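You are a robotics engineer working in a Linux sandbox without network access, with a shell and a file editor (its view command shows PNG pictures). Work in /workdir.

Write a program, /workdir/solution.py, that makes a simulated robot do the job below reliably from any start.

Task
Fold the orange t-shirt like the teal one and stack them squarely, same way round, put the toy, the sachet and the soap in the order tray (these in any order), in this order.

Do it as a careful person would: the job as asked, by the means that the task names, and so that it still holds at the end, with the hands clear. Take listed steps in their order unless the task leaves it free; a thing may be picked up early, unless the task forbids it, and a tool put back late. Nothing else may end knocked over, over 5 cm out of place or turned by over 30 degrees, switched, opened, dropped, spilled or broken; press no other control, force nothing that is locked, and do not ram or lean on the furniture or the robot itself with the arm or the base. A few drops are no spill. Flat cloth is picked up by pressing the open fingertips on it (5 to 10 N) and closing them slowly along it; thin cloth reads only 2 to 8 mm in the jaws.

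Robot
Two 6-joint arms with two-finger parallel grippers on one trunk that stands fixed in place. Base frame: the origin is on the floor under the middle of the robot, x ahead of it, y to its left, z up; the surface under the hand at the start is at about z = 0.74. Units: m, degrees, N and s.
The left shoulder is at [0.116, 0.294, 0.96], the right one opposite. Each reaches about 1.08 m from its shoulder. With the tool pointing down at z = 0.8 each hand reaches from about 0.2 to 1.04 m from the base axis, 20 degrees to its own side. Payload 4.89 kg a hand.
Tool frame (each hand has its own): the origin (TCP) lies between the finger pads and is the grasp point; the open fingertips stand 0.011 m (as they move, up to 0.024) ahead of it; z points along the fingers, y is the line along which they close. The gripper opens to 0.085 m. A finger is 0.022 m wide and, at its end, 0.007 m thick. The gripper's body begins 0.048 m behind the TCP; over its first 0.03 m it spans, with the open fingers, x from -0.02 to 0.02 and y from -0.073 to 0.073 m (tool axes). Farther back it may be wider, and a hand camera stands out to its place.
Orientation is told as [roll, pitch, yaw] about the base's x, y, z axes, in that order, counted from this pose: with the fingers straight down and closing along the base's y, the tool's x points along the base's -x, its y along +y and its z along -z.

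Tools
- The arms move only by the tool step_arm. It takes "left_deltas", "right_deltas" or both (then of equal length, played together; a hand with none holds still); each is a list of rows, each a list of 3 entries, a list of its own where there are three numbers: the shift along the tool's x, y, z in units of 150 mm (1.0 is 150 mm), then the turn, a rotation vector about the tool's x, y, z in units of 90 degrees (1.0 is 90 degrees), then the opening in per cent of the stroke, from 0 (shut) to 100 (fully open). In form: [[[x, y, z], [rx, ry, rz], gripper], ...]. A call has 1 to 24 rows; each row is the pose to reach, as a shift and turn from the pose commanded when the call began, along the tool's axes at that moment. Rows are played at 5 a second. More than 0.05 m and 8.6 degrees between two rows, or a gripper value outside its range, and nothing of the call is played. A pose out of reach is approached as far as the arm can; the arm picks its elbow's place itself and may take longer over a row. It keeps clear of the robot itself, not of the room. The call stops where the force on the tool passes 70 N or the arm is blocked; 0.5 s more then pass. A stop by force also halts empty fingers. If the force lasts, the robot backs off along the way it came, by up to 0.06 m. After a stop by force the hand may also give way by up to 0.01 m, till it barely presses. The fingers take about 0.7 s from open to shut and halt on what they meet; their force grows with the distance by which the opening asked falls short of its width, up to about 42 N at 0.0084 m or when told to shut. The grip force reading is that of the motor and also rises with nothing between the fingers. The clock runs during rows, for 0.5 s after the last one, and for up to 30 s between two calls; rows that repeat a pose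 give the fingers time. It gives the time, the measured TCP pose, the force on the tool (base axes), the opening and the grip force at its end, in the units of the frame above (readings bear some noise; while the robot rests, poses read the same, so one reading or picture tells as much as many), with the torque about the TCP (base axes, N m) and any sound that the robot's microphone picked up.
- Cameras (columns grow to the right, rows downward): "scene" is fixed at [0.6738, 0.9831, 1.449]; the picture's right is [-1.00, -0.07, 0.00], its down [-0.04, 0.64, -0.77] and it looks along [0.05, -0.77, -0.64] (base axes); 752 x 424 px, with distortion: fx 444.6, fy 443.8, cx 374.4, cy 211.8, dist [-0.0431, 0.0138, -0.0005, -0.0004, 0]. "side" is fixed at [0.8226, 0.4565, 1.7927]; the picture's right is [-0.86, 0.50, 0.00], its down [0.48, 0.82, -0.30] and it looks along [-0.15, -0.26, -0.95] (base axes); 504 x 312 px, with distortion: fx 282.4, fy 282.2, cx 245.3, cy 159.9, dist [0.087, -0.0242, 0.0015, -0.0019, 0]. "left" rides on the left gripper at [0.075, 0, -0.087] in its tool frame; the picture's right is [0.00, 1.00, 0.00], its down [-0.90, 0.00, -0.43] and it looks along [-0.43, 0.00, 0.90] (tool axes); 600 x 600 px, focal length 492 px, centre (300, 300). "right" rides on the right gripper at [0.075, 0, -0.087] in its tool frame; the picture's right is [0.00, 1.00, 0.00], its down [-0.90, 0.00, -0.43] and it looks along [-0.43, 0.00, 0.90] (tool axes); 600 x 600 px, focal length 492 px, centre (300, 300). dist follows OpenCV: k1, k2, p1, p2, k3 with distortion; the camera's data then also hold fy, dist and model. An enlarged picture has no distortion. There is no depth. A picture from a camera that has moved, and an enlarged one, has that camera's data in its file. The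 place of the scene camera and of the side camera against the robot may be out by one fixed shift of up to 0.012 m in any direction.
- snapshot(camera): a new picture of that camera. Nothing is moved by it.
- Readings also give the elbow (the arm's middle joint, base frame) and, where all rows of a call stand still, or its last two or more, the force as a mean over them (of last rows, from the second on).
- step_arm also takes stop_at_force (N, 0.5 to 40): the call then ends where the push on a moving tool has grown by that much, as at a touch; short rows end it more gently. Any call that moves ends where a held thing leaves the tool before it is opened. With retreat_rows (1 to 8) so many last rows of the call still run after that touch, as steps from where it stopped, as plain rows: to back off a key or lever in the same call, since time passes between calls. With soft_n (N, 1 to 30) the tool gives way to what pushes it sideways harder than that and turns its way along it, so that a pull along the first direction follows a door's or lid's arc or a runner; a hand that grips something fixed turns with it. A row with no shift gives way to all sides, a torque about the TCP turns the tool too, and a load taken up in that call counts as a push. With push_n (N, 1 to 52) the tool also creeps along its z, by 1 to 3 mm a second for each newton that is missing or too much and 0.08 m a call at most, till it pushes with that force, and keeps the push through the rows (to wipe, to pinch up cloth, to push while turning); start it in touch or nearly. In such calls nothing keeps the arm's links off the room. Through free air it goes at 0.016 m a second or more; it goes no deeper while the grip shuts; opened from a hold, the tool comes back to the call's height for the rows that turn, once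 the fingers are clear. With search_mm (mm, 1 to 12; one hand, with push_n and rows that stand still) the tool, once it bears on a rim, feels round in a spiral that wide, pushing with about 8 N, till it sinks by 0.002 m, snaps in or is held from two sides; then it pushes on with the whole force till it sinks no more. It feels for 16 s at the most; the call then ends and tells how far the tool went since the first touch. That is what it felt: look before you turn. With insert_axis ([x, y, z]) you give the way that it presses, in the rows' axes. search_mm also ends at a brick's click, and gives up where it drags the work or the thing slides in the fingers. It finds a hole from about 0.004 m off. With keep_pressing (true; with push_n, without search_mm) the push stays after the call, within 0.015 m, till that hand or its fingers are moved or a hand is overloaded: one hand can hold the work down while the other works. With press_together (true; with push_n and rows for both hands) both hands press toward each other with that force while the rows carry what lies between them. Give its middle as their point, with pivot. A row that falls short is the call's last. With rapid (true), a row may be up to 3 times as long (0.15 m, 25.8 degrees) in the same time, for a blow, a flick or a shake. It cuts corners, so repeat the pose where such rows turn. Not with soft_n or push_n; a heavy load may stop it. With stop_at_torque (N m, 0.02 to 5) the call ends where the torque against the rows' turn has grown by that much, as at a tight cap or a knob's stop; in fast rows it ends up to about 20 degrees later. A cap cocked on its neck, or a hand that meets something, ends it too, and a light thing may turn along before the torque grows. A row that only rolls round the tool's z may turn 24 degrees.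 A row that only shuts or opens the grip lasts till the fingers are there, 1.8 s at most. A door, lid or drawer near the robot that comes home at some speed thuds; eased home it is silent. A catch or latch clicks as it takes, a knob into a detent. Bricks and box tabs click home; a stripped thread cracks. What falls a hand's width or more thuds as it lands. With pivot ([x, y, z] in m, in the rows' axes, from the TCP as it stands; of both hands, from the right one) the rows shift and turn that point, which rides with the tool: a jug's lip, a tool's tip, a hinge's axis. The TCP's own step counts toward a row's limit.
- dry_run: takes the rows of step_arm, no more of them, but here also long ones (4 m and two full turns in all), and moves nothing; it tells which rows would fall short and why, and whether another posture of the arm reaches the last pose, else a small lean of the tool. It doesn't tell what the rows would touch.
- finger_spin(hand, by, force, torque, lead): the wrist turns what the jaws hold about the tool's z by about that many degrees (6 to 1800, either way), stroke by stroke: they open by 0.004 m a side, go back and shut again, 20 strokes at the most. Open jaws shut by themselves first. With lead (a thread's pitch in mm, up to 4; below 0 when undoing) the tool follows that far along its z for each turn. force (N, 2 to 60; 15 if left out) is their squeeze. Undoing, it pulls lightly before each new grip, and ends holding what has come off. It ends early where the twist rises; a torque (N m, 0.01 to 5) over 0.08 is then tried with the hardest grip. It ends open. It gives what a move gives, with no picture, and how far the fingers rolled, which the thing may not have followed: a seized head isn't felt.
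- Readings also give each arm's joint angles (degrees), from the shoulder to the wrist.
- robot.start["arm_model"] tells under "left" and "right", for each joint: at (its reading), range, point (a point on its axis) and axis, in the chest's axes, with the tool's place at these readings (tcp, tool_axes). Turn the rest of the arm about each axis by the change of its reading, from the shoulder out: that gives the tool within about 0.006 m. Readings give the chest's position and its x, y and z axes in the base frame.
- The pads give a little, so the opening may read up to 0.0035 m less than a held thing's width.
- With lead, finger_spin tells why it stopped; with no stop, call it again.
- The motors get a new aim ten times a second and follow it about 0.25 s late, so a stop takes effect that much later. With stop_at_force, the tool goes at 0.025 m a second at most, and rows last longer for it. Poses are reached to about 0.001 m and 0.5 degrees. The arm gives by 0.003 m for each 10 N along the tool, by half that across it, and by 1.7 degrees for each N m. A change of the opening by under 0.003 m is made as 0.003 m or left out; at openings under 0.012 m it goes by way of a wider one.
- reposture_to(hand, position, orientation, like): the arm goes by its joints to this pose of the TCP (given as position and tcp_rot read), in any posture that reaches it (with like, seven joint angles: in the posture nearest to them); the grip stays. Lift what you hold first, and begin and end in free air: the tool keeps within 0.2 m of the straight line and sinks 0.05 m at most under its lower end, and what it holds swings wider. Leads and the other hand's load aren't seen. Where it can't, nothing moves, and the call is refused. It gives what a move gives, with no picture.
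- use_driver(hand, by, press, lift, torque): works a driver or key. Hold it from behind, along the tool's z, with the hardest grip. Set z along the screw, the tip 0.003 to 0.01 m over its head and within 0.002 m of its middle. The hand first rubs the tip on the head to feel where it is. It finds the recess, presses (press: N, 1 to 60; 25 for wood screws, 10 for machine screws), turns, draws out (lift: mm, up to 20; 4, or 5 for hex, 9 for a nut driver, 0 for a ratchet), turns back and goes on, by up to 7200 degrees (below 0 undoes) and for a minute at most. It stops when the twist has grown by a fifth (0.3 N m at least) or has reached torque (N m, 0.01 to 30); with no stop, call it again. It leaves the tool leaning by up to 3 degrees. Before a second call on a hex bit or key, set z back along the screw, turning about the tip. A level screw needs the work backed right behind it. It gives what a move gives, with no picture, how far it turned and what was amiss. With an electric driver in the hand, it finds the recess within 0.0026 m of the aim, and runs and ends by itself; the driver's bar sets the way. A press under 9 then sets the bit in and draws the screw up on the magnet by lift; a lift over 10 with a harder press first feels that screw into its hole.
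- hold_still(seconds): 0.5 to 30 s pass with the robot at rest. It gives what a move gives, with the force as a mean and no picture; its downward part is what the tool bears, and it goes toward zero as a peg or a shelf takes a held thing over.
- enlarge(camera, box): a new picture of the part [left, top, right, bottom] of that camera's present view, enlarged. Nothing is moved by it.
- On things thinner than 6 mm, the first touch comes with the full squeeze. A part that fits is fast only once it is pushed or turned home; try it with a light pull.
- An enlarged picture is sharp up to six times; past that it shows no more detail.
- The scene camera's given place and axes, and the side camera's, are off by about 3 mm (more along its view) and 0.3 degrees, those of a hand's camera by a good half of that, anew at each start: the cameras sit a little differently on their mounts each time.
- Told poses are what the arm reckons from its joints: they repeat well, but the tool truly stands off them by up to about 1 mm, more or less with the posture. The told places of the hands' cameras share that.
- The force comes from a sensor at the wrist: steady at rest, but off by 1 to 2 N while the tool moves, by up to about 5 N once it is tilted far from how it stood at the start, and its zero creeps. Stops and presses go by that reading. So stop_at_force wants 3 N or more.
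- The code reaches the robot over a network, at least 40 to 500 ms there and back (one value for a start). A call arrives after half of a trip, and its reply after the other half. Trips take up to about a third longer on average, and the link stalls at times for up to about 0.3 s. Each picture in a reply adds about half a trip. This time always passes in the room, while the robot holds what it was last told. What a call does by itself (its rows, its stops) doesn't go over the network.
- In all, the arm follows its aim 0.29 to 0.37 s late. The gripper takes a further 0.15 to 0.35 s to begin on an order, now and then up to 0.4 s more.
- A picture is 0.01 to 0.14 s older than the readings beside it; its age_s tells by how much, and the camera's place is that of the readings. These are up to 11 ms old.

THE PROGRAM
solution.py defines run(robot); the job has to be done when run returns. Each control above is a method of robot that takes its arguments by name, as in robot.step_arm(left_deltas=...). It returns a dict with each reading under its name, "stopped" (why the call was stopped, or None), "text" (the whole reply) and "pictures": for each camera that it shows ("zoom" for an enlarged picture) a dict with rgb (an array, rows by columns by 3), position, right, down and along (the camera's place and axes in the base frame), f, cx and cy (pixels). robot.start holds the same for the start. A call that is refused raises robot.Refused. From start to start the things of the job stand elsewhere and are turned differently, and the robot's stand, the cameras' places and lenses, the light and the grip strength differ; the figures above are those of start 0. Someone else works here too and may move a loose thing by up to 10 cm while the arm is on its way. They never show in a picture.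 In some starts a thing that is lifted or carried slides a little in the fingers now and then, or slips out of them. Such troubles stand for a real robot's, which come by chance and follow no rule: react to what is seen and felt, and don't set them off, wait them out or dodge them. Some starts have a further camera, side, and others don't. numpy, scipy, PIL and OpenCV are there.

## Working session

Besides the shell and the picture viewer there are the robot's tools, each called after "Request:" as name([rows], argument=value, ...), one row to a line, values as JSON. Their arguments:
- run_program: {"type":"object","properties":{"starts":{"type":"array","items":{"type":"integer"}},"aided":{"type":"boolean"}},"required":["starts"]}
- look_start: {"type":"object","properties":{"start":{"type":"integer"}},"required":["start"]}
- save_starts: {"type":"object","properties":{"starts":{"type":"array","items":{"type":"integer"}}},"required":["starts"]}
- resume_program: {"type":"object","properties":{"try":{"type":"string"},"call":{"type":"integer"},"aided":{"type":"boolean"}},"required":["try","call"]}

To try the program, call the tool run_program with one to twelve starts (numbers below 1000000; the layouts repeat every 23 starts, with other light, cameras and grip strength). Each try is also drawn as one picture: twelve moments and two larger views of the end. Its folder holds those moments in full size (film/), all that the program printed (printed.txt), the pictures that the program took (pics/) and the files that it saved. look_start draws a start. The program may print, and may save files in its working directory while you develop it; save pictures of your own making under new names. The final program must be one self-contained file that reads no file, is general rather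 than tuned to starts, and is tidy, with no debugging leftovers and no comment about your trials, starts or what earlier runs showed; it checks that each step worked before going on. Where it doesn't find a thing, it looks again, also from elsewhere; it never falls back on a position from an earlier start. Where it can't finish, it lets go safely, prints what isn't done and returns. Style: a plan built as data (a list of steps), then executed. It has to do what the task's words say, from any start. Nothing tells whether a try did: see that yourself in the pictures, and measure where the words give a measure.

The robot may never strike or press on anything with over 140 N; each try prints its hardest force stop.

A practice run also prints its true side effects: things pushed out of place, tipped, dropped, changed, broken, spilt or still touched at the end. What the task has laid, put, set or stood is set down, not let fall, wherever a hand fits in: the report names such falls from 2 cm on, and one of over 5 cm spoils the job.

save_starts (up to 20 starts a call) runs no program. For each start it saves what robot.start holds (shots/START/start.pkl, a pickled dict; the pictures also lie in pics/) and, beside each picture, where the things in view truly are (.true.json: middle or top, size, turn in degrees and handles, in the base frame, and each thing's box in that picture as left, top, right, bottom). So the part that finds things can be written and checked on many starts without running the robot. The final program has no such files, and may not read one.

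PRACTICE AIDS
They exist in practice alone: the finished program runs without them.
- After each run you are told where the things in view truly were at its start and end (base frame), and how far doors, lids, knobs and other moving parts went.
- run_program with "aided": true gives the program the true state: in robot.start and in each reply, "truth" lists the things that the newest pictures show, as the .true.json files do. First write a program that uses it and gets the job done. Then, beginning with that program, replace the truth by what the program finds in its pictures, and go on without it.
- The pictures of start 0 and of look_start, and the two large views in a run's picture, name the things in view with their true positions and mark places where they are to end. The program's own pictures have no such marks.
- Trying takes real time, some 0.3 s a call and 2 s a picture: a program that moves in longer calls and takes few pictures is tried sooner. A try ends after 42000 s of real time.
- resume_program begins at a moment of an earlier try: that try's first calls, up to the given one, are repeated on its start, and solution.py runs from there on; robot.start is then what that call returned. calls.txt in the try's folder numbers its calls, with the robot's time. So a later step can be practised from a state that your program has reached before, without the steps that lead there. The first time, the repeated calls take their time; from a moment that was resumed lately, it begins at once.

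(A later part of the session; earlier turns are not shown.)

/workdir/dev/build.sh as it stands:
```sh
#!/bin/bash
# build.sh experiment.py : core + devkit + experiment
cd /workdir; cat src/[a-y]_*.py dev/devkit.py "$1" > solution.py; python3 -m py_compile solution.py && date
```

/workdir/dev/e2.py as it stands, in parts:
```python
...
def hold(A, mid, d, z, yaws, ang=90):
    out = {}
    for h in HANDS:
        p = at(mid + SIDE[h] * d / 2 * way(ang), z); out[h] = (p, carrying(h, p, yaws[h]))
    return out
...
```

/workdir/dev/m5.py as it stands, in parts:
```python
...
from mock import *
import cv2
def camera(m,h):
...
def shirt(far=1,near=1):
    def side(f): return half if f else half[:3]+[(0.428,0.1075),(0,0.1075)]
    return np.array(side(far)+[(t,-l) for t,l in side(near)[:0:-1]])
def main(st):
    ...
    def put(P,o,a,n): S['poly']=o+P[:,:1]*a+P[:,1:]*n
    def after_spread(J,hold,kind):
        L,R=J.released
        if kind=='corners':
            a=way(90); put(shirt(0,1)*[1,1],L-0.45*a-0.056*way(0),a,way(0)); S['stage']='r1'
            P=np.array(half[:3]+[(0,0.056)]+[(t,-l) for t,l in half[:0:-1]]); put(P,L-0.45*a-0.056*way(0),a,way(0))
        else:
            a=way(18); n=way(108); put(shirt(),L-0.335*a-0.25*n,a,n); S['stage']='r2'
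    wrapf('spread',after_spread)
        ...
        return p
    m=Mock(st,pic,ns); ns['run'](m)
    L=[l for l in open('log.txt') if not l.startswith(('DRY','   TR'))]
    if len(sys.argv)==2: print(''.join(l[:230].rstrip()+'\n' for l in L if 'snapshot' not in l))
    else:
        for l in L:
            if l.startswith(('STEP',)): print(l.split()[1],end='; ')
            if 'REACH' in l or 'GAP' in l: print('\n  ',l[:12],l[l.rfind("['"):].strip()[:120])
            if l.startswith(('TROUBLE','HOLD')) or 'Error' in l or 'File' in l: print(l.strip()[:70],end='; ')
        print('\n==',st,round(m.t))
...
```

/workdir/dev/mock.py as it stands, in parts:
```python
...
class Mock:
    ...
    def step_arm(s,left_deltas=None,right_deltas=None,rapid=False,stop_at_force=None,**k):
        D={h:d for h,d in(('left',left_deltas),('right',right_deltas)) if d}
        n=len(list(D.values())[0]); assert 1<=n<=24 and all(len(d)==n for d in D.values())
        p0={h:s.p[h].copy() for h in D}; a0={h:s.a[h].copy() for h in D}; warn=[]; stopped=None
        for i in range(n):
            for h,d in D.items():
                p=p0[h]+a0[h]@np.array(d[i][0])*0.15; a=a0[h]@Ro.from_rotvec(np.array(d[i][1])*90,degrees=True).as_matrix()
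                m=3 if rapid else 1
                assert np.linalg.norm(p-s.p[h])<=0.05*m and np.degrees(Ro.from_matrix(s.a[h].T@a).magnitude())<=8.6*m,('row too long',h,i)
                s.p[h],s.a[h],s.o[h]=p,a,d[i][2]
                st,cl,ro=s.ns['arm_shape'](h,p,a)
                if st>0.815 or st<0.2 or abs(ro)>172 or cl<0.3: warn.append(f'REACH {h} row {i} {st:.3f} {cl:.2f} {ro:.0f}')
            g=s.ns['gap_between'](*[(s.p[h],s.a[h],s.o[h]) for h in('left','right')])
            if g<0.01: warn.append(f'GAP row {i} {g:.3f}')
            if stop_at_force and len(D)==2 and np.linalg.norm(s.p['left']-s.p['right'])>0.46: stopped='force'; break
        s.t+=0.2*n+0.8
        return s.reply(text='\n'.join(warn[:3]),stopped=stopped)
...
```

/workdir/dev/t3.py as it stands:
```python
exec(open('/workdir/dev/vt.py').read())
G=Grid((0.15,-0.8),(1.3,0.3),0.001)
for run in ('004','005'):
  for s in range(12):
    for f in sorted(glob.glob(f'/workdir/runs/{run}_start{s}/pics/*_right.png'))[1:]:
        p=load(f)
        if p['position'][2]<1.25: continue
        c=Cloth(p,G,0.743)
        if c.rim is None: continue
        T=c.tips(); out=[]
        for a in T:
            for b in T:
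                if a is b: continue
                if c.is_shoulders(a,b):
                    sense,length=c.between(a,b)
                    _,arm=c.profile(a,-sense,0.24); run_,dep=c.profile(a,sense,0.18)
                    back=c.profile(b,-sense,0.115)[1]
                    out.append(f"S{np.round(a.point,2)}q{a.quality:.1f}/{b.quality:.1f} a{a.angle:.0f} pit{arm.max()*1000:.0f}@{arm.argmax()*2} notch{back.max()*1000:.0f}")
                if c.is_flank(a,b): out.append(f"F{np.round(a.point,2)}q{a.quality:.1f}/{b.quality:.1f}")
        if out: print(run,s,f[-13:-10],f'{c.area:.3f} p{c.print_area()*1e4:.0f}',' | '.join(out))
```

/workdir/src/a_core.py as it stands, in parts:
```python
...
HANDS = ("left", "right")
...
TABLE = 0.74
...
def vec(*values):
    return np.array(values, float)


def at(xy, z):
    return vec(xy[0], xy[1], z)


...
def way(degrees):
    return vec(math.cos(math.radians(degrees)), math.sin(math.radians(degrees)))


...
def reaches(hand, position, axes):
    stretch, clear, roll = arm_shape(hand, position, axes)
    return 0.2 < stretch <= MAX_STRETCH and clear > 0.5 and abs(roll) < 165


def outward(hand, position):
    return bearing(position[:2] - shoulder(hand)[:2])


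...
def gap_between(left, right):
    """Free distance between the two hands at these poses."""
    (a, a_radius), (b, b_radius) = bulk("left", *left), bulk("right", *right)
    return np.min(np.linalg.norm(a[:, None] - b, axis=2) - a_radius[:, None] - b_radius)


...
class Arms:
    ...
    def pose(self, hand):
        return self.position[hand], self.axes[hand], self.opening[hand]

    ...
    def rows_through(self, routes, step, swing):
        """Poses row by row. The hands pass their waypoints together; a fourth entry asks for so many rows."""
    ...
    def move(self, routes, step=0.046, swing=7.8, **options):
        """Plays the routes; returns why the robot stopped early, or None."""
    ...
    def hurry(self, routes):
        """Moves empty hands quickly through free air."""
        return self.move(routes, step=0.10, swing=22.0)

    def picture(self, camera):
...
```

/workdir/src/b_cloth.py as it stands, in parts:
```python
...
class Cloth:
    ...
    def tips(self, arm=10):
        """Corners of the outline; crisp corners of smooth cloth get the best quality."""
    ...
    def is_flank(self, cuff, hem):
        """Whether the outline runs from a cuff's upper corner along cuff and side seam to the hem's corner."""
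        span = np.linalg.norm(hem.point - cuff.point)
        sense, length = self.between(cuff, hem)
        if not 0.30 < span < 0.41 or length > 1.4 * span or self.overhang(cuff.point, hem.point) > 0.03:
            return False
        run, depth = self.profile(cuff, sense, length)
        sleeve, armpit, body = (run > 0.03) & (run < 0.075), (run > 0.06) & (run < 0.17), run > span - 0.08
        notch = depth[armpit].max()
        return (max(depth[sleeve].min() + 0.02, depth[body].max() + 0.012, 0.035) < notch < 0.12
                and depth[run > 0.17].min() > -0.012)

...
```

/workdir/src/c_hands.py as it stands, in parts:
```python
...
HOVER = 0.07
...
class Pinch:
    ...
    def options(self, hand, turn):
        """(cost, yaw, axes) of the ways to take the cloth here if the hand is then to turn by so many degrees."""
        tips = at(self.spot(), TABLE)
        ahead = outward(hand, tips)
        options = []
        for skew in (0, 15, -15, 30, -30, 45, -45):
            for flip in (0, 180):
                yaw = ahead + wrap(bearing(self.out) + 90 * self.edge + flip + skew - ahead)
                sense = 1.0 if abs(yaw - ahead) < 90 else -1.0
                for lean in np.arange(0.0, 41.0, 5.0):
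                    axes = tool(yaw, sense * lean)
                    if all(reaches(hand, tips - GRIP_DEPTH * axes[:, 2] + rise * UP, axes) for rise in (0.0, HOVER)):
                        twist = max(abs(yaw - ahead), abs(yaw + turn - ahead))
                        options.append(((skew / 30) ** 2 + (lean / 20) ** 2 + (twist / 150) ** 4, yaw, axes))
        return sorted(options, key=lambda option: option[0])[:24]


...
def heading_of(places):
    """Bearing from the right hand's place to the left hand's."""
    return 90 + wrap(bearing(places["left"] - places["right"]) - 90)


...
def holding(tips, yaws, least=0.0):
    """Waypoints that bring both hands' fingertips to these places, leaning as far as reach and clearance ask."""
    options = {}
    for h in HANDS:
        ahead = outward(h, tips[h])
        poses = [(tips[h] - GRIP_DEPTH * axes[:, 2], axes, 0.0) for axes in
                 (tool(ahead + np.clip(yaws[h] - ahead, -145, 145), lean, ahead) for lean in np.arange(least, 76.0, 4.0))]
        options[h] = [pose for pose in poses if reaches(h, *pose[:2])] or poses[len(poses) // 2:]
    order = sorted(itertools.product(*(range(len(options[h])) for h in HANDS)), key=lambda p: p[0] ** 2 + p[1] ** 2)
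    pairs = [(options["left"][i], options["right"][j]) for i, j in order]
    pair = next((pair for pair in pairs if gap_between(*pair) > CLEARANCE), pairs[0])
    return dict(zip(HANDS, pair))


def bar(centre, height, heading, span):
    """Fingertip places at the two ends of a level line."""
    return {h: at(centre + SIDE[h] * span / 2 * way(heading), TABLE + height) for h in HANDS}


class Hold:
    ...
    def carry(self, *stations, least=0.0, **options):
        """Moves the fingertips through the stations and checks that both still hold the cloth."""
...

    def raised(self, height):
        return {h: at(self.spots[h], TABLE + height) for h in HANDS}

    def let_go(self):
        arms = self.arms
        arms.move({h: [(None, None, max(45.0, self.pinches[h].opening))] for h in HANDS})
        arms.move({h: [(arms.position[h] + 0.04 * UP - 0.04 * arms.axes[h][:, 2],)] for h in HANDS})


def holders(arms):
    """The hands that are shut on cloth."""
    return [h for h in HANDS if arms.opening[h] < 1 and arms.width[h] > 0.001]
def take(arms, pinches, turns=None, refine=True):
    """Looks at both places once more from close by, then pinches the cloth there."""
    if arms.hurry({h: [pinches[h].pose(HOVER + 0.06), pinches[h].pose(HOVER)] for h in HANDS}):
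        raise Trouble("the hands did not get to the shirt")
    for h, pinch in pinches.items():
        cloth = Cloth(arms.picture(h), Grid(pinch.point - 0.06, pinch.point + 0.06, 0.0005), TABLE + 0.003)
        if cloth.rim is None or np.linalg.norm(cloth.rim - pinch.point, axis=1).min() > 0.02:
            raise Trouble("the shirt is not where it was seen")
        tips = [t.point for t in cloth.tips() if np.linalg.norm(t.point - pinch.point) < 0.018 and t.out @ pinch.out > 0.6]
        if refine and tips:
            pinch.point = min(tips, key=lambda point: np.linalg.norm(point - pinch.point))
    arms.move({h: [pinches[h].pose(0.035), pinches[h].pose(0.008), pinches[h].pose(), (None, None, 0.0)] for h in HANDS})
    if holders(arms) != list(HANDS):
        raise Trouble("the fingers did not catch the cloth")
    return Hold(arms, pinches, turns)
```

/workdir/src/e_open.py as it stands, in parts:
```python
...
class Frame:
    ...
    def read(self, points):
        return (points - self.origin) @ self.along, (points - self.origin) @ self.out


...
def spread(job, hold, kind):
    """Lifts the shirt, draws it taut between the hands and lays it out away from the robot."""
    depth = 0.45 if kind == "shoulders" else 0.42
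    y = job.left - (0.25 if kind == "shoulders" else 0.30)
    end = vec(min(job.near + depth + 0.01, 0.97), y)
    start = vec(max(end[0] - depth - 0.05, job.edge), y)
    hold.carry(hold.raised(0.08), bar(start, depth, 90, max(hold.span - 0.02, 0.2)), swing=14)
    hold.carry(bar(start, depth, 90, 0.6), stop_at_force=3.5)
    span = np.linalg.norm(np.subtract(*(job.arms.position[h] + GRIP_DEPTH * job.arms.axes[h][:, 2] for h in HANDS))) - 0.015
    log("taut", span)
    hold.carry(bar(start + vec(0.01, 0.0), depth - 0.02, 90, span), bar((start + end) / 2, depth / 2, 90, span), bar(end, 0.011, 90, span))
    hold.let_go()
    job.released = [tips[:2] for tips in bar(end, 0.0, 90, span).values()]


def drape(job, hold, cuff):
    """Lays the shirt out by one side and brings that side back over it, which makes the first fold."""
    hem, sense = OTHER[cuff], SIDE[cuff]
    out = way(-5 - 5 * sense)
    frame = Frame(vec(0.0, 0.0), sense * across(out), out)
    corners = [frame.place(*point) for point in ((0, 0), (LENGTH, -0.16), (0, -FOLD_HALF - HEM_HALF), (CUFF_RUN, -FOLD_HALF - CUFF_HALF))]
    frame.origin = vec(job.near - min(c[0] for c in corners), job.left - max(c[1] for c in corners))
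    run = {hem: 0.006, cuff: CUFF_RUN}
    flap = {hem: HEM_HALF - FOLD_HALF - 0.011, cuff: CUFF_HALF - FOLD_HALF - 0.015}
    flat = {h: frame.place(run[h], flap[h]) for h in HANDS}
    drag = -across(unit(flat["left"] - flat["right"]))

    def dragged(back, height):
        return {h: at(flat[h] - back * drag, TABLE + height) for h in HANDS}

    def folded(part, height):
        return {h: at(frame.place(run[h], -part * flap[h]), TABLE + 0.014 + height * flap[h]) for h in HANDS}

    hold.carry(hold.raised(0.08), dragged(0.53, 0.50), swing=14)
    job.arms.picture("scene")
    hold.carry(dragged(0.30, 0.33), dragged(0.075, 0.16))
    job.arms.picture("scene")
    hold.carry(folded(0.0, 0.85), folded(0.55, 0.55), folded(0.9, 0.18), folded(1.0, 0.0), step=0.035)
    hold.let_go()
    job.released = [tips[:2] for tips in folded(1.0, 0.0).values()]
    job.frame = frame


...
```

```bash
cd /workdir; python3 - <<'E'
s=open('src/b_cloth.py').read()
s=s.replace('''        return (max(depth[sleeve].min() + 0.02, depth[body].max() + 0.012, 0.035) < notch < 0.12
''','''        return (max(depth[sleeve].min() + 0.02, depth[body].max() + 0.012, depth.max() - 0.004, 0.035) < notch < 0.12
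''')
open('src/b_cloth.py','w').write(s)
E
dev/build.sh dev/e5.py; python3 dev/t3.py | grep -o -E '^[0-9]+ [0-9]+ [0-9]+|F\[[^|]*' | tr '\n' ' ' | sed -E 's/ (00[45] )/\n\1/g' | grep F; python3 dev/m5.py 0 1 2 3 4 5 6 7 8 9 10 11
```

```text
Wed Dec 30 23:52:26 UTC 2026
004 1 013 F[ 0.71 -0.07]q0.6/0.9 
004 5 013 F[ 0.52 -0.15]q0.7/0.5 
004 9 020 F[ 0.85 -0.5 ]q0.4/0.5
005 0 035 F[ 0.6  -0.09]q0.6/0.9 
005 0 048 F[ 0.53 -0.09]q0.8/0.8  F[1.   0.06]q0.7/0.4
005 0 061 F[1.03 0.02]q0.9/0.7  F[ 0.55 -0.04]q0.5/0.8
005 1 030 F[1.04 0.04]q0.7/0.3
005 1 045 F[ 1.04 -0.03]q0.1/0.4 
005 2 030 F[ 0.87 -0.38]q0.5/0.8
005 2 043 F[ 0.47 -0.22]q0.7/1.0  F[ 1.   -0.29]q0.6/0.9
005 3 047 F[ 0.67 -0.31]q0.9/0.2
005 4 069 F[ 0.93 -0.04]q0.6/0.6
005 6 032 F[0.97 0.03]q0.8/0.2
005 6 046 F[ 0.98 -0.33]q0.9/0.7
005 7 017 F[ 0.55 -0.07]q0.7/1.0 
005 7 030 F[0.98 0.04]q0.7/0.4
005 7 045 F[0.97 0.05]q0.8/0.7 
005 9 046 F[0.92 0.05]q0.6/0.6
005 10 019 F[ 0.59 -0.03]q0.8/0.1
005 11 031 F[ 0.95 -0.02]q0.2/0.9 
done
open_shirt; HOLD corners None [[0.703, 0.124], [0.507, -0.024]] [-141, 17]; HOLD flank left [[0.547, -0.032], [0.639, -0.377]] [-16, 47]; fold_near_side; fold_in_half; stack; 
== 0 97
done
open_shirt; HOLD corners None [[0.868, 0.032], [0.671, -0.116]] [-142, 17]; HOLD flank left [[0.652, -0.05], [0.742, -0.393]] [-16, 43]; fold_near_side; fold_in_half; stack; 
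== 1 96
done
open_shirt; HOLD corners None [[0.567, 0.017], [0.369, -0.131]] [-144, 18]; HOLD shoulders left [[0.531, -0.032], [0.85, 0.072]] [-15, 61]; 
   [27] 19r t=3 ['GAP row 8 0.009']
HOLD flank left [[0.885, 0.141], [0.586, -0.053]] [-86, -25]; fold_near_side; fold_in_half; stack; 
== 2 118
the corners of the folded shirt cannot be reached
open_shirt; HOLD corners None [[0.906, 0.022], [0.709, -0.126]] [38, 18]; 
   [10] 7r t=10 ['REACH left row 5 0.817 0.99 -58']
HOLD shoulders left [[0.65, -0.033], [0.969, 0.069]] [-16, 60]; 
   [25] 18r t=3 ['GAP row 4 -0.001','GAP row 5 -0.006','GAP row 6 -0.006']
HOLD flank left [[0.976, 0.139], [0.677, -0.053]] [-57, -27]; 
   [32] 6r t=47 ['REACH left row 4 0.817 0.98 49']
fold_near_side; fold_in_half; stack; TROUBLE the corners of the folded shirt cannot be reached; 
== 3 93
done
open_shirt; HOLD corners None [[0.738, -0.036], [0.541, -0.183]] [-143, 18]; HOLD shoulders left [[0.531, -0.069], [0.849, 0.036]] [-13, 63]; HOLD flank left [[0.887, 0.105], [0.587, -0.088]] [-91, -28]; fold_near_side; fold_in_half; stack; 
   [66] 8r t=96 ['GAP row 5 -0.009']

== 4 116
done
open_shirt; HOLD corners None [[0.654, -0.017], [0.457, -0.165]] [-142, 18]; HOLD shoulders left [[0.531, -0.033], [0.849, 0.071]] [-19, 63]; 
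   [27] 19r t=3 ['GAP row 8 0.009']
HOLD flank left [[0.884, 0.14], [0.586, -0.054]] [-85, -25]; fold_near_side; fold_in_half; stack; 
   [76] 16r t=1 ['REACH left row 11 0.167 1.00 56','REACH left row 12 0.118 0.99 61','REACH left row 13 0.072 0.96 70']

   [78] 1r t=11 ['REACH left row 0 0.093 0.81 105']

   [79] 2r t=11 ['REACH left row 0 0.112 0.81 105','REACH left row 1 0.139 0.81 105']

   [80] 7r t=11 ['REACH left row 0 0.189 0.81 105','REACH left row 1 0.198 0.81 105']

== 5 118
done
open_shirt; HOLD corners None [[0.837, 0.122], [0.64, -0.026]] [38, 17]; HOLD shoulders left [[0.614, -0.032], [0.933, 0.07]] [-17, 45]; 
   [25] 18r t=3 ['GAP row 3 0.009','GAP row 4 -0.010','GAP row 5 -0.023']
HOLD flank left [[0.969, 0.14], [0.669, -0.053]] [-72, -27]; fold_near_side; fold_in_half; 
   [54] 8r t=80 ['REACH left row 6 0.816 0.99 -82']
stack; 
   [78] 8r t=11 ['REACH right row 0 0.817 1.00 -79']

== 6 116
done
open_shirt; HOLD corners None [[0.674, -0.054], [0.477, -0.202]] [-143, 18]; HOLD shoulders left [[0.531, -0.033], [0.849, 0.071]] [-15, 64]; 
   [25] 19r t=3 ['GAP row 8 0.009']
HOLD flank left [[0.886, 0.14], [0.586, -0.053]] [-87, -27]; fold_near_side; fold_in_half; stack; 
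== 7 116
done
open_shirt; HOLD corners None [[0.741, 0.066], [0.544, -0.082]] [-143, 18]; HOLD shoulders left [[0.534, -0.033], [0.851, 0.071]] [-14, 64]; 
   [25] 19r t=3 ['GAP row 8 0.009']
HOLD flank left [[0.888, 0.141], [0.589, -0.053]] [-86, -26]; fold_near_side; fold_in_half; stack; 
   [66] 8r t=96 ['GAP row 5 -0.012']

   [78] 8r t=11 ['REACH right row 0 0.818 1.00 -19']

== 8 117
done
open_shirt; HOLD corners None [[0.805, 0.034], [0.608, -0.113]] [-143, 16]; HOLD shoulders left [[0.572, -0.033], [0.89, 0.071]] [-19, 63]; 
   [25] 19r t=3 ['GAP row 6 0.005','GAP row 7 -0.005','GAP row 8 -0.006']
HOLD flank left [[0.928, 0.14], [0.627, -0.052]] [-88, -27]; 
   [32] 7r t=48 ['REACH left row 5 0.818 1.00 79']
fold_near_side; fold_in_half; stack; 
   [66] 7r t=96 ['REACH left row 5 0.815 1.00 27']

== 9 115
done
open_shirt; HOLD corners None [[0.837, 0.076], [0.639, -0.072]] [37, 17]; HOLD shoulders left [[0.618, -0.033], [0.936, 0.071]] [-19, 47]; 
   [25] 19r t=3 ['GAP row 5 -0.009','GAP row 6 -0.022','GAP row 7 -0.026']
HOLD flank left [[0.973, 0.14], [0.673, -0.052]] [-73, -27]; 
   [32] 7r t=47 ['REACH left row 5 0.816 0.95 66']
fold_near_side; fold_in_half; stack; 
   [78] 8r t=11 ['REACH right row 0 0.818 1.00 -99']

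== 10 116
done
open_shirt; HOLD corners None [[0.77, 0.102], [0.572, -0.046]] [35, 18]; HOLD shoulders left [[0.567, -0.031], [0.884, 0.071]] [-17, 63]; 
   [21] 8r t=28 ['REACH right row 6 0.815 0.99 -43']

   [25] 19r t=3 ['GAP row 6 0.005','GAP row 7 -0.005','GAP row 8 -0.006']
HOLD flank right [[0.728, -0.38], [1.083, -0.361]] [-75, -30]; fold_near_side; fold_in_half; stack; 
== 11 117
```

```bash
cd /workdir; python3 - <<'E'
s=open('src/a_core.py').read()
s=s.replace('''        """Moves empty hands quickly through free air."""
        return self.move(routes, step=0.10, swing=22.0)
''','''        """Moves empty hands quickly through free air: together, or one after the other where they would meet."""
        orders = [[routes]]
        if len(routes) == 2:
            poses = self.rows_through(routes, 0.05, 11.0)
            left, right = poses["left"], poses["right"]
            gaps = [min(gap_between(*pair) for pair in pairs) for pairs in (
                zip(left, right),
                [(p, self.pose("right")) for p in left] + [(left[-1], p) for p in right],
                [(self.pose("left"), p) for p in right] + [(p, right[-1]) for p in left])]
            orders += [[{h: routes[h]} for h in hands] for hands in (HANDS, HANDS[::-1])]
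            orders = [orders[int(np.argmax(np.minimum(gaps, 0.02)))]]
        for part in orders[0]:
            why = self.move(part, step=0.10, swing=22.0)
            if why:
                return why
        return None
''')
open('src/a_core.py','w').write(s)
s=open('src/c_hands.py').read()
s=s.replace('''for lean in np.arange(least, 76.0, 4.0))]
        options[h] = [pose for pose in poses if reaches(h, *pose[:2])] or poses[len(poses) // 2:]''','''for lean in leans)]
        options[h] = [pose for pose in poses if reaches(h, *pose[:2])] or poses[-8:]''')
s=s.replace('''    options = {}
    for h in HANDS:
        ahead = outward(h, tips[h])''','''    options, leans = {}, sorted(np.arange(-40.0, 76.0, 4.0), key=lambda lean: abs(lean - least - 1))
    for h in HANDS:
        ahead = outward(h, tips[h])''')
s=s.replace('''    def raised(self, height):
        return {h: at(self.spots[h], TABLE + height) for h in HANDS}
''','''    def raised(self, height):
        return {h: at(self.spots[h], TABLE + height) for h in HANDS}

    def lift_to(self, tips):
        """Lifts the cloth and swings the line between the hands round till the fingertips are at these places."""
        goal = sum(tips.values()) / 2
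        start = vec(*self.centre, 0.08, self.heading, self.span)
        end = vec(*goal[:2], goal[2] - TABLE, heading_of(tips), np.linalg.norm(tips["left"] - tips["right"]))
        lines = [start + part * (end - start) for part in (0.0, 0.25, 0.5, 0.75, 1.0)]
        self.carry(*(bar(line[:2], *line[2:]) for line in lines), swing=14)
''')
s=s.replace("for skew in (0, 15, -15, 30, -30, 45, -45):","for skew in (0, 15, -15, 30, -30, 45, -45, 60, -60):").replace("[:24]","[:40]")
s=s.replace('''    if arms.hurry({h: [pinches[h].pose(HOVER + 0.06), pinches[h].pose(HOVER)] for h in HANDS}):''','''    hover = {h: pinches[h].pose(HOVER) for h in HANDS}
    if arms.hurry({h: [(hover[h][0] - 0.06 * hover[h][1][:, 2], *hover[h][1:]), hover[h]] for h in HANDS}):''')
open('src/c_hands.py','w').write(s)
s=open('src/e_open.py').read()
s=s.replace("hold.carry(hold.raised(0.08), bar(start, depth, 90, max(hold.span - 0.02, 0.2)), swing=14)","hold.lift_to(bar(start, depth, 90, max(hold.span - 0.02, 0.2)))")
s=s.replace("hold.carry(hold.raised(0.08), dragged(0.53, 0.50), swing=14)","hold.lift_to(dragged(0.53, 0.50))")
open('src/e_open.py','w').write(s)
s=open('src/c_hands.py').read()
s=s.replace('''    def raised(self, height):
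        return {h: at(self.spots[h], TABLE + height) for h in HANDS}

''','')
open('src/c_hands.py','w').write(s)
s=open('dev/mock.py').read()
s=s.replace("np.linalg.norm(s.p['left']-s.p['right'])>0.46","np.linalg.norm(s.p['left']-s.p['right'])>getattr(s,'taut',0.44)")
open('dev/mock.py','w').write(s)
s=open('dev/m5.py').read()
s=s.replace("        L,R=J.released\n","        L,R=J.released; J.R._r.taut=0.32\n").replace("a=way(18); n=way(108); put(shirt(),L-0.335*a-0.25*n,a,n)","a=way(18); n=way(108); put(shirt(1,0),L-0.335*a-0.25*n,a,n)")
s=s.replace("if l.startswith(('TROUBLE','HOLD')) or 'Error' in l or 'File' in l: print(l.strip()[:70],end='; ')","if l.startswith(('TROUBLE','HOLD','STACK ')) or 'Error' in l or 'File' in l: print(re.sub(r'\\[\\[.*\\]\\]','',l.strip())[:70],end='; ')").replace("import cv2","import cv2,re")
open('dev/m5.py','w').write(s)
E
dev/build.sh dev/e5.py; python3 dev/m5.py 0 1 2 3 4 5 6 7 8 9 10 11 | grep -v '^$'
```

```text
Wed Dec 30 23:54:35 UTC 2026
done
open_shirt; HOLD corners None  [-141, 17]; HOLD flank left  [-17, 50]; fold_near_side; fold_in_half; stack; STACK  [-55, 35] turn 103.112 length 0.234; 
== 0 98
done
open_shirt; HOLD corners None  [-142, 17]; HOLD flank left  [-16, 43]; fold_near_side; fold_in_half; stack; STACK  [-55, 35] turn 102.693 length 0.234; 
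== 1 97
done
open_shirt; HOLD corners None  [-144, 18]; HOLD shoulders left  [-16, 63]; HOLD flank left  [-87, -26]; 
   [34] 7r t=49 ['REACH left row 5 0.816 1.00 72']
fold_near_side; fold_in_half; stack; STACK  [-70, 35] turn 99.833 length 0.234; 
== 2 119
done
open_shirt; HOLD corners None  [38, 18]; HOLD shoulders left  [-16, 60]; HOLD flank left  [-72, -27]; fold_near_side; fold_in_half; stack; STACK  [-85, -55] turn 101.914 length 0.234; 
   [70] 13r t=1 ['GAP row 8 -0.001','GAP row 9 0.000']
== 3 117
done
open_shirt; HOLD corners None  [-143, 18]; HOLD shoulders left  [-13, 63]; HOLD flank left  [-91, -26]; fold_near_side; fold_in_half; stack; STACK  [-145, -40] turn 104.921 length 0.234; 
== 4 119
done
open_shirt; HOLD corners None  [-142, 18]; HOLD shoulders left  [-19, 63]; HOLD flank left  [-87, -28]; 
   [34] 7r t=49 ['REACH left row 5 0.816 1.00 72']
fold_near_side; fold_in_half; stack; STACK  [-145, -40] turn 104.949 length 0.234; 
== 5 120
done
open_shirt; HOLD corners None  [38, 17]; HOLD shoulders left  [-17, 45]; HOLD flank left  [-58, -24]; fold_near_side; fold_in_half; 
   [55] 8r t=82 ['REACH left row 6 0.816 0.99 -82']
stack; STACK  [-55, 35] turn 95.422 length 0.234; 
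   [79] 8r t=11 ['REACH right row 0 0.817 1.00 -79']
== 6 118
done
open_shirt; HOLD corners None  [-143, 18]; HOLD shoulders left  [-16, 62]; HOLD flank left  [-90, -28]; 
   [32] 7r t=48 ['REACH left row 5 0.816 1.00 75']
fold_near_side; fold_in_half; stack; STACK  [-70, 35] turn 103.838 length 0.234; 
== 7 117
done
open_shirt; HOLD corners None  [-143, 18]; HOLD shoulders left  [-16, 63]; HOLD flank left  [-91, -24]; 
   [32] 7r t=48 ['REACH left row 5 0.817 1.00 75']
fold_near_side; fold_in_half; stack; STACK  [-145, -40] turn 101.72 length 0.233; 
   [79] 8r t=11 ['REACH right row 0 0.820 1.00 -20']
== 8 120
done
open_shirt; HOLD corners None  [-143, 16]; HOLD shoulders left  [-19, 63]; HOLD flank left  [-71, -26]; fold_near_side; fold_in_half; stack; STACK  [-55, 35] turn 99.698 length 0.234; 
   [66] 7r t=96 ['REACH left row 5 0.815 1.00 27']
== 9 116
done
open_shirt; HOLD corners None  [37, 17]; HOLD shoulders left  [-19, 47]; 
   [30] 2r t=44 ['REACH right row 1 0.816 1.00 104']
HOLD flank left  [-72, -29]; fold_near_side; fold_in_half; stack; STACK  [-55, 35] turn 98.859 length 0.234; 
   [79] 8r t=11 ['REACH right row 0 0.819 1.00 -99']
== 10 119
done
open_shirt; HOLD corners None  [35, 18]; HOLD shoulders left  [-17, 63]; HOLD flank left  [-77, -26]; fold_near_side; fold_in_half; stack; STACK  [-10, -10] turn 102.066 length 0.234; 
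== 11 119
```

Request:
run_program(starts=[0,1,2,3,4,5,6,7,8,9,10,11], aided=true)

```text
start 0: the program ran to its end; ended at 4 s after 3 calls; force stops 0; side effects: none; picture: runs/008_start0/film.png
truly, at the start (base frame, m): orange t-shirt middle [0.605, 0.025, 0.765], its own corners (two of the hem, then the upper outer ends) [[0.521, 0.04, 0.742], [0.597, -0.007, 0.754], [0.602, 0.127, 0.741], [0.576, -0.044, 0.741]], the middle of its top edge [0.686, 0.099, 0.743], 19% lying open; toy middle [0.784, 0.342, 0.753], turned 2.0 degrees; order tray top [0.928, 0.478, 0.744], turned -66.0 degrees; sachet middle [0.765, 0.548, 0.749], turned 30.0 degrees; soap middle [0.777, 0.44, 0.751], turned -22.0 degrees; folded teal t-shirt middle [0.56, 0.447, 0.771], turned -87.0 degrees; folded grey t-shirt middle [0.565, 0.454, 0.75], turned -90.0 degrees
truly, at the end (base frame, m): orange t-shirt middle [0.605, 0.025, 0.765], its own corners (two of the hem, then the upper outer ends) [[0.521, 0.04, 0.742], [0.597, -0.007, 0.754], [0.602, 0.127, 0.741], [0.576, -0.044, 0.741]], the middle of its top edge [0.686, 0.099, 0.743], 19% lying open; toy middle [0.784, 0.342, 0.753], turned 2.0 degrees; order tray top [0.928, 0.478, 0.744], turned -66.0 degrees; sachet middle [0.765, 0.548, 0.749], turned 30.0 degrees; soap middle [0.777, 0.44, 0.751], turned -22.0 degrees; folded teal t-shirt middle [0.56, 0.447, 0.771], turned -87.0 degrees
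EXC

start 1: the program ran to its end; ended at 4 s after 3 calls; force stops 0; side effects: none; picture: runs/008_start1/film.png
truly, at the start (base frame, m): orange t-shirt middle [0.77, -0.067, 0.765], its own corners (two of the hem, then the upper outer ends) [[0.684, -0.07, 0.742], [0.769, -0.1, 0.754], [0.744, 0.032, 0.741], [0.757, -0.14, 0.741]], the middle of its top edge [0.833, 0.023, 0.743], 19% lying open; toy middle [0.916, 0.184, 0.753], turned 28.0 degrees; order tray top [1.086, 0.224, 0.744], turned -107.0 degrees; sachet middle [0.966, 0.386, 0.749], turned -8.0 degrees; soap middle [0.921, 0.301, 0.751], turned 6.0 degrees; folded teal t-shirt middle [0.719, 0.271, 0.771], turned -87.0 degrees; folded grey t-shirt middle [0.724, 0.278, 0.75], turned -90.0 degrees
truly, at the end (base frame, m): orange t-shirt middle [0.77, -0.067, 0.765], its own corners (two of the hem, then the upper outer ends) [[0.684, -0.07, 0.742], [0.769, -0.1, 0.754], [0.744, 0.032, 0.741], [0.757, -0.14, 0.741]], the middle of its top edge [0.833, 0.023, 0.743], 19% lying open; toy middle [0.916, 0.184, 0.753], turned 28.0 degrees; order tray top [1.086, 0.224, 0.744], turned -107.0 degrees; sachet middle [0.966, 0.386, 0.749], turned -8.0 degrees; soap middle [0.921, 0.301, 0.751], turned 6.0 degrees; folded teal t-shirt middle [0.719, 0.271, 0.771], turned -87.0 degrees; folded grey t-shirt middle [0.724, 0.278, 0.75], turned -90.0 degrees
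EXC

start 2: the program ran to its end; ended at 3 s after 3 calls; force stops 0; side effects: none; picture: runs/008_start2/film.png
truly, at the start (base frame, m): orange t-shirt middle [0.468, -0.082, 0.765], its own corners (two of the hem, then the upper outer ends) [[0.386, -0.056, 0.742], [0.456, -0.113, 0.754], [0.478, 0.02, 0.741], [0.43, -0.147, 0.741]], the middle of its top edge [0.558, -0.02, 0.743], 19% lying open; toy middle [0.589, 0.243, 0.753], turned 0.0 degrees; order tray top [0.755, 0.271, 0.744], turned -114.0 degrees; sachet middle [0.585, 0.435, 0.749], turned 36.0 degrees; soap middle [0.588, 0.339, 0.751], turned 7.0 degrees; folded teal t-shirt middle [0.38, 0.31, 0.771], turned -90.0 degrees; order tray middle [0.755, 0.271, 0.757], turned -114.0 degrees; folded grey t-shirt middle [0.386, 0.316, 0.75], turned -93.0 degrees; green shorts middle [0.469, 0.72, 0.774], its own corners (two of the hem, then the upper outer ends) [[0.421, 0.731, 0.741], [0.427, 0.612, 0.741], [0.536, 0.6, 0.744], [0.561, 0.749, 0.743]], the middle of its top edge [0.49, 0.644, 0.741], 18% lying open
truly, at the end (base frame, m): orange t-shirt middle [0.468, -0.082, 0.765], its own corners (two of the hem, then the upper outer ends) [[0.386, -0.056, 0.742], [0.456, -0.113, 0.754], [0.478, 0.02, 0.741], [0.43, -0.147, 0.741]], the middle of its top edge [0.558, -0.02, 0.743], 19% lying open; toy middle [0.589, 0.243, 0.753], turned 0.0 degrees; order tray top [0.755, 0.271, 0.744], turned -114.0 degrees; sachet middle [0.585, 0.435, 0.749], turned 36.0 degrees; soap middle [0.588, 0.339, 0.751], turned 7.0 degrees; order tray middle [0.755, 0.271, 0.757], turned -114.0 degrees
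EXC

start 3: the program ran to its end; ended at 3 s after 3 calls; force stops 0; side effects: none; picture: runs/008_start3/film.png
truly, at the start (base frame, m): orange t-shirt middle [0.808, -0.077, 0.765], its own corners (two of the hem, then the upper outer ends) [[0.724, -0.09, 0.742], [0.811, -0.109, 0.754], [0.771, 0.019, 0.741], [0.804, -0.151, 0.741]], the middle of its top edge [0.86, 0.02, 0.743], 19% lying open; toy middle [0.907, 0.207, 0.753], turned -1.0 degrees; order tray top [1.079, 0.301, 0.744], turned -84.0 degrees; sachet middle [0.867, 0.378, 0.749], turned -4.0 degrees; soap middle [0.864, 0.286, 0.751], turned 5.0 degrees; folded teal t-shirt middle [0.662, 0.285, 0.771], turned -88.0 degrees; folded grey t-shirt middle [0.667, 0.291, 0.75], turned -90.0 degrees
truly, at the end (base frame, m): orange t-shirt middle [0.808, -0.077, 0.765], its own corners (two of the hem, then the upper outer ends) [[0.724, -0.09, 0.742], [0.811, -0.109, 0.754], [0.771, 0.019, 0.741], [0.804, -0.151, 0.741]], the middle of its top edge [0.86, 0.02, 0.743], 19% lying open; toy middle [0.907, 0.207, 0.753], turned -1.0 degrees; order tray top [1.079, 0.301, 0.744], turned -84.0 degrees; sachet middle [0.867, 0.378, 0.749], turned -4.0 degrees; soap middle [0.864, 0.286, 0.751], turned 5.0 degrees; folded teal t-shirt middle [0.662, 0.285, 0.771], turned -88.0 degrees; folded grey t-shirt middle [0.667, 0.291, 0.75], turned -90.0 degrees
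EXC

start 4: the program ran to its end; ended at 3 s after 3 calls; force stops 0; side effects: none; picture: runs/008_start4/film.png
truly, at the start (base frame, m): orange t-shirt middle [0.64, -0.134, 0.765], its own corners (two of the hem, then the upper outer ends) [[0.556, -0.118, 0.742], [0.632, -0.166, 0.754], [0.637, -0.032, 0.741], [0.611, -0.203, 0.741]], the middle of its top edge [0.722, -0.061, 0.743], 19% lying open; toy middle [0.722, 0.21, 0.753], turned 26.0 degrees; order tray top [0.89, 0.237, 0.744], turned -107.0 degrees; sachet middle [0.751, 0.405, 0.749], turned 23.0 degrees; soap middle [0.749, 0.301, 0.751], turned 0.0 degrees; folded teal t-shirt middle [0.526, 0.256, 0.771], turned -85.0 degrees; folded grey t-shirt middle [0.531, 0.263, 0.75], turned -88.0 degrees; green shorts middle [0.619, 0.67, 0.774], its own corners (two of the hem, then the upper outer ends) [[0.571, 0.681, 0.741], [0.577, 0.562, 0.741], [0.686, 0.55, 0.744], [0.711, 0.699, 0.743]], the middle of its top edge [0.64, 0.594, 0.741], 18% lying open
truly, at the end (base frame, m): orange t-shirt middle [0.64, -0.134, 0.765], its own corners (two of the hem, then the upper outer ends) [[0.556, -0.118, 0.742], [0.632, -0.166, 0.754], [0.637, -0.032, 0.741], [0.611, -0.203, 0.741]], the middle of its top edge [0.722, -0.061, 0.743], 19% lying open; toy middle [0.722, 0.21, 0.753], turned 26.0 degrees; order tray top [0.89, 0.237, 0.744], turned -107.0 degrees; sachet middle [0.751, 0.405, 0.749], turned 23.0 degrees; soap middle [0.749, 0.301, 0.751], turned 0.0 degrees; folded teal t-shirt middle [0.526, 0.256, 0.771], turned -85.0 degrees
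EXC

start 5: the program ran to its end; ended at 3 s after 3 calls; force stops 0; side effects: none; picture: runs/008_start5/film.png
truly, at the start (base frame, m): orange t-shirt middle [0.556, -0.116, 0.765], its own corners (two of the hem, then the upper outer ends) [[0.476, -0.085, 0.742], [0.542, -0.146, 0.754], [0.572, -0.016, 0.741], [0.515, -0.179, 0.741]], the middle of its top edge [0.65, -0.059, 0.743], 19% lying open; toy middle [0.607, 0.177, 0.753], turned -7.0 degrees; order tray top [0.786, 0.297, 0.744], turned -116.0 degrees; sachet middle [0.633, 0.379, 0.749], turned -4.0 degrees; soap middle [0.627, 0.299, 0.751], turned 2.0 degrees; folded teal t-shirt middle [0.436, 0.333, 0.771], turned -85.0 degrees; folded grey t-shirt middle [0.441, 0.34, 0.75], turned -87.0 degrees; order tray middle [0.786, 0.297, 0.757], turned -116.0 degrees; green shorts middle [0.519, 0.67, 0.774], its own corners (two of the hem, then the upper outer ends) [[0.471, 0.681, 0.741], [0.476, 0.562, 0.741], [0.586, 0.55, 0.744], [0.611, 0.699, 0.743]], the middle of its top edge [0.54, 0.594, 0.741], 18% lying open
truly, at the end (base frame, m): orange t-shirt middle [0.556, -0.116, 0.765], its own corners (two of the hem, then the upper outer ends) [[0.476, -0.085, 0.742], [0.542, -0.146, 0.754], [0.572, -0.016, 0.741], [0.515, -0.179, 0.741]], the middle of its top edge [0.65, -0.059, 0.743], 19% lying open; toy middle [0.607, 0.177, 0.753], turned -7.0 degrees; order tray top [0.786, 0.297, 0.744], turned -116.0 degrees; sachet middle [0.633, 0.379, 0.749], turned -4.0 degrees; soap middle [0.627, 0.299, 0.751], turned 2.0 degrees; order tray middle [0.786, 0.297, 0.757], turned -116.0 degrees
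EXC

start 6: the program ran to its end; ended at 4 s after 3 calls; force stops 0; side effects: none; picture: runs/008_start6/film.png
truly, at the start (base frame, m): orange t-shirt middle [0.739, 0.023, 0.765], its own corners (two of the hem, then the upper outer ends) [[0.661, -0.013, 0.742], [0.751, -0.008, 0.754], [0.678, 0.105, 0.741], [0.755, -0.05, 0.741]], the middle of its top edge [0.763, 0.13, 0.743], 19% lying open; toy middle [0.839, 0.334, 0.753], turned 9.0 degrees; order tray top [0.994, 0.351, 0.744], turned -72.0 degrees; sachet middle [0.867, 0.554, 0.749], turned -9.0 degrees; soap middle [0.844, 0.436, 0.751], turned 4.0 degrees; folded teal t-shirt middle [0.631, 0.452, 0.771], turned -95.0 degrees; folded grey t-shirt middle [0.637, 0.458, 0.75], turned -97.0 degrees
truly, at the end (base frame, m): orange t-shirt middle [0.739, 0.023, 0.765], its own corners (two of the hem, then the upper outer ends) [[0.661, -0.013, 0.742], [0.751, -0.008, 0.754], [0.678, 0.105, 0.741], [0.755, -0.05, 0.741]], the middle of its top edge [0.763, 0.13, 0.743], 19% lying open; toy middle [0.839, 0.334, 0.753], turned 9.0 degrees; order tray top [0.994, 0.351, 0.744], turned -72.0 degrees; sachet middle [0.867, 0.554, 0.749], turned -9.0 degrees; soap middle [0.844, 0.436, 0.751], turned 4.0 degrees; folded teal t-shirt middle [0.631, 0.452, 0.771], turned -95.0 degrees; folded grey t-shirt middle [0.637, 0.458, 0.75], turned -97.0 degrees
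EXC

start 7: the program ran to its end; ended at 4 s after 3 calls; force stops 0; side effects: none; picture: runs/008_start7/film.png
truly, at the start (base frame, m): orange t-shirt middle [0.576, -0.153, 0.765], its own corners (two of the hem, then the upper outer ends) [[0.492, -0.169, 0.742], [0.581, -0.185, 0.754], [0.537, -0.059, 0.741], [0.575, -0.227, 0.741]], the middle of its top edge [0.626, -0.055, 0.743], 19% lying open; toy middle [0.721, 0.229, 0.753], turned -8.0 degrees; order tray top [0.866, 0.219, 0.744], turned -79.0 degrees; sachet middle [0.742, 0.383, 0.749], turned 3.0 degrees; soap middle [0.714, 0.3, 0.751], turned 2.0 degrees; folded teal t-shirt middle [0.536, 0.318, 0.771], turned -86.0 degrees; folded grey t-shirt middle [0.541, 0.324, 0.75], turned -88.0 degrees; green shorts middle [0.619, 0.67, 0.774], its own corners (two of the hem, then the upper outer ends) [[0.571, 0.681, 0.741], [0.576, 0.562, 0.741], [0.686, 0.55, 0.744], [0.711, 0.699, 0.743]], the middle of its top edge [0.64, 0.594, 0.741], 18% lying open
truly, at the end (base frame, m): orange t-shirt middle [0.576, -0.153, 0.765], its own corners (two of the hem, then the upper outer ends) [[0.492, -0.169, 0.742], [0.581, -0.185, 0.754], [0.537, -0.059, 0.741], [0.575, -0.227, 0.741]], the middle of its top edge [0.626, -0.055, 0.743], 19% lying open; toy middle [0.721, 0.229, 0.753], turned -8.0 degrees; order tray top [0.866, 0.219, 0.744], turned -79.0 degrees; sachet middle [0.742, 0.383, 0.749], turned 3.0 degrees; soap middle [0.714, 0.3, 0.751], turned 2.0 degrees; folded teal t-shirt middle [0.536, 0.318, 0.771], turned -86.0 degrees
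EXC

start 8: the program ran to its end; ended at 4 s after 3 calls; force stops 0; side effects: none; picture: runs/008_start8/film.png
truly, at the start (base frame, m): orange t-shirt middle [0.643, -0.033, 0.765], its own corners (two of the hem, then the upper outer ends) [[0.557, -0.035, 0.742], [0.641, -0.066, 0.754], [0.62, 0.066, 0.741], [0.628, -0.107, 0.741]], the middle of its top edge [0.708, 0.054, 0.743], 19% lying open; toy middle [0.752, 0.283, 0.753], turned 23.0 degrees; order tray top [0.907, 0.387, 0.744], turned -79.0 degrees; sachet middle [0.726, 0.463, 0.749], turned 3.0 degrees; soap middle [0.737, 0.387, 0.751], turned -8.0 degrees; folded teal t-shirt middle [0.544, 0.359, 0.771], turned -89.0 degrees; folded grey t-shirt middle [0.55, 0.365, 0.75], turned -92.0 degrees
truly, at the end (base frame, m): orange t-shirt middle [0.643, -0.033, 0.765], its own corners (two of the hem, then the upper outer ends) [[0.557, -0.035, 0.742], [0.641, -0.066, 0.754], [0.62, 0.066, 0.741], [0.628, -0.107, 0.741]], the middle of its top edge [0.708, 0.054, 0.743], 19% lying open; toy middle [0.752, 0.283, 0.753], turned 23.0 degrees; order tray top [0.907, 0.387, 0.744], turned -79.0 degrees; sachet middle [0.726, 0.463, 0.749], turned 3.0 degrees; soap middle [0.737, 0.387, 0.751], turned -8.0 degrees; folded teal t-shirt middle [0.544, 0.359, 0.771], turned -89.0 degrees
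EXC

start 9: the program ran to its end; ended at 4 s after 3 calls; force stops 0; side effects: none; picture: runs/008_start9/film.png
truly, at the start (base frame, m): orange t-shirt middle [0.707, -0.064, 0.765], its own corners (two of the hem, then the upper outer ends) [[0.621, -0.066, 0.742], [0.705, -0.097, 0.754], [0.683, 0.036, 0.741], [0.692, -0.137, 0.741]], the middle of its top edge [0.772, 0.025, 0.743], 19% lying open; toy middle [0.78, 0.206, 0.753], turned -17.0 degrees; order tray top [0.954, 0.251, 0.744], turned -54.0 degrees; sachet middle [0.786, 0.376, 0.749], turned 3.0 degrees; soap middle [0.77, 0.304, 0.751], turned -5.0 degrees; folded teal t-shirt middle [0.582, 0.292, 0.771], turned -91.0 degrees; folded grey t-shirt middle [0.588, 0.298, 0.75], turned -94.0 degrees; green shorts middle [0.669, 0.67, 0.774], its own corners (two of the hem, then the upper outer ends) [[0.621, 0.681, 0.741], [0.627, 0.562, 0.741], [0.736, 0.55, 0.744], [0.761, 0.699, 0.743]], the middle of its top edge [0.69, 0.594, 0.741], 18% lying open; order tray middle [0.954, 0.251, 0.757], turned -54.0 degrees
truly, at the end (base frame, m): orange t-shirt middle [0.707, -0.064, 0.765], its own corners (two of the hem, then the upper outer ends) [[0.621, -0.066, 0.742], [0.705, -0.097, 0.754], [0.683, 0.036, 0.741], [0.692, -0.137, 0.741]], the middle of its top edge [0.772, 0.025, 0.743], 19% lying open; toy middle [0.78, 0.206, 0.753], turned -17.0 degrees; order tray top [0.954, 0.251, 0.744], turned -54.0 degrees; sachet middle [0.786, 0.376, 0.749], turned 3.0 degrees; soap middle [0.77, 0.304, 0.751], turned -5.0 degrees; folded teal t-shirt middle [0.582, 0.292, 0.771], turned -91.0 degrees; folded grey t-shirt middle [0.588, 0.298, 0.75], turned -94.0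 degrees
EXC

start 10: the program ran to its end; ended at 3 s after 3 calls; force stops 0; side effects: none; picture: runs/008_start10/film.png
truly, at the start (base frame, m): orange t-shirt middle [0.738, -0.023, 0.765], its own corners (two of the hem, then the upper outer ends) [[0.654, -0.003, 0.742], [0.728, -0.054, 0.754], [0.74, 0.079, 0.741], [0.706, -0.09, 0.741]], the middle of its top edge [0.823, 0.047, 0.743], 19% lying open; toy middle [0.827, 0.261, 0.753], turned 3.0 degrees; order tray top [0.985, 0.29, 0.744], turned -86.0 degrees; sachet middle [0.822, 0.413, 0.749], turned 29.0 degrees; soap middle [0.841, 0.322, 0.751], turned 0.0 degrees; folded teal t-shirt middle [0.628, 0.289, 0.771], turned -91.0 degrees; folded grey t-shirt middle [0.633, 0.295, 0.75], turned -94.0 degrees
truly, at the end (base frame, m): orange t-shirt middle [0.738, -0.023, 0.765], its own corners (two of the hem, then the upper outer ends) [[0.654, -0.003, 0.742], [0.728, -0.054, 0.754], [0.74, 0.079, 0.741], [0.706, -0.09, 0.741]], the middle of its top edge [0.823, 0.047, 0.743], 19% lying open; toy middle [0.827, 0.261, 0.753], turned 3.0 degrees; order tray top [0.985, 0.29, 0.744], turned -86.0 degrees; sachet middle [0.822, 0.413, 0.749], turned 29.0 degrees; soap middle [0.841, 0.322, 0.751], turned 0.0 degrees; folded teal t-shirt middle [0.628, 0.289, 0.771], turned -91.0 degrees; folded grey t-shirt middle [0.633, 0.295, 0.75], turned -94.0 degrees
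EXC

start 11: the program ran to its end; ended at 3 s after 3 calls; force stops 0; side effects: none; picture: runs/008_start11/film.png
truly, at the start (base frame, m): orange t-shirt middle [0.671, 0.003, 0.765], its own corners (two of the hem, then the upper outer ends) [[0.589, 0.029, 0.742], [0.659, -0.028, 0.754], [0.681, 0.105, 0.741], [0.633, -0.062, 0.741]], the middle of its top edge [0.761, 0.065, 0.743], 19% lying open; toy middle [0.77, 0.266, 0.753], turned 9.0 degrees; order tray top [0.929, 0.287, 0.744], turned -75.0 degrees; sachet middle [0.814, 0.442, 0.749], turned -3.0 degrees; soap middle [0.77, 0.352, 0.751], turned -3.0 degrees; folded teal t-shirt middle [0.58, 0.357, 0.771], turned -87.0 degrees; folded grey t-shirt middle [0.585, 0.364, 0.75], turned -90.0 degrees; green shorts middle [0.669, 0.72, 0.774], its own corners (two of the hem, then the upper outer ends) [[0.621, 0.731, 0.741], [0.627, 0.612, 0.741], [0.736, 0.6, 0.744], [0.761, 0.749, 0.743]], the middle of its top edge [0.69, 0.644, 0.741], 18% lying open
truly, at the end (base frame, m): orange t-shirt middle [0.671, 0.003, 0.765], its own corners (two of the hem, then the upper outer ends) [[0.589, 0.029, 0.742], [0.659, -0.028, 0.754], [0.681, 0.105, 0.741], [0.633, -0.062, 0.741]], the middle of its top edge [0.761, 0.065, 0.743], 19% lying open; toy middle [0.77, 0.266, 0.753], turned 9.0 degrees; order tray top [0.929, 0.287, 0.744], turned -75.0 degrees; sachet middle [0.814, 0.442, 0.749], turned -3.0 degrees; soap middle [0.77, 0.352, 0.751], turned -3.0 degrees; folded teal t-shirt middle [0.58, 0.357, 0.771], turned -87.0 degrees; folded grey t-shirt middle [0.585, 0.364, 0.75], turned -90.0 degrees
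EXC
```

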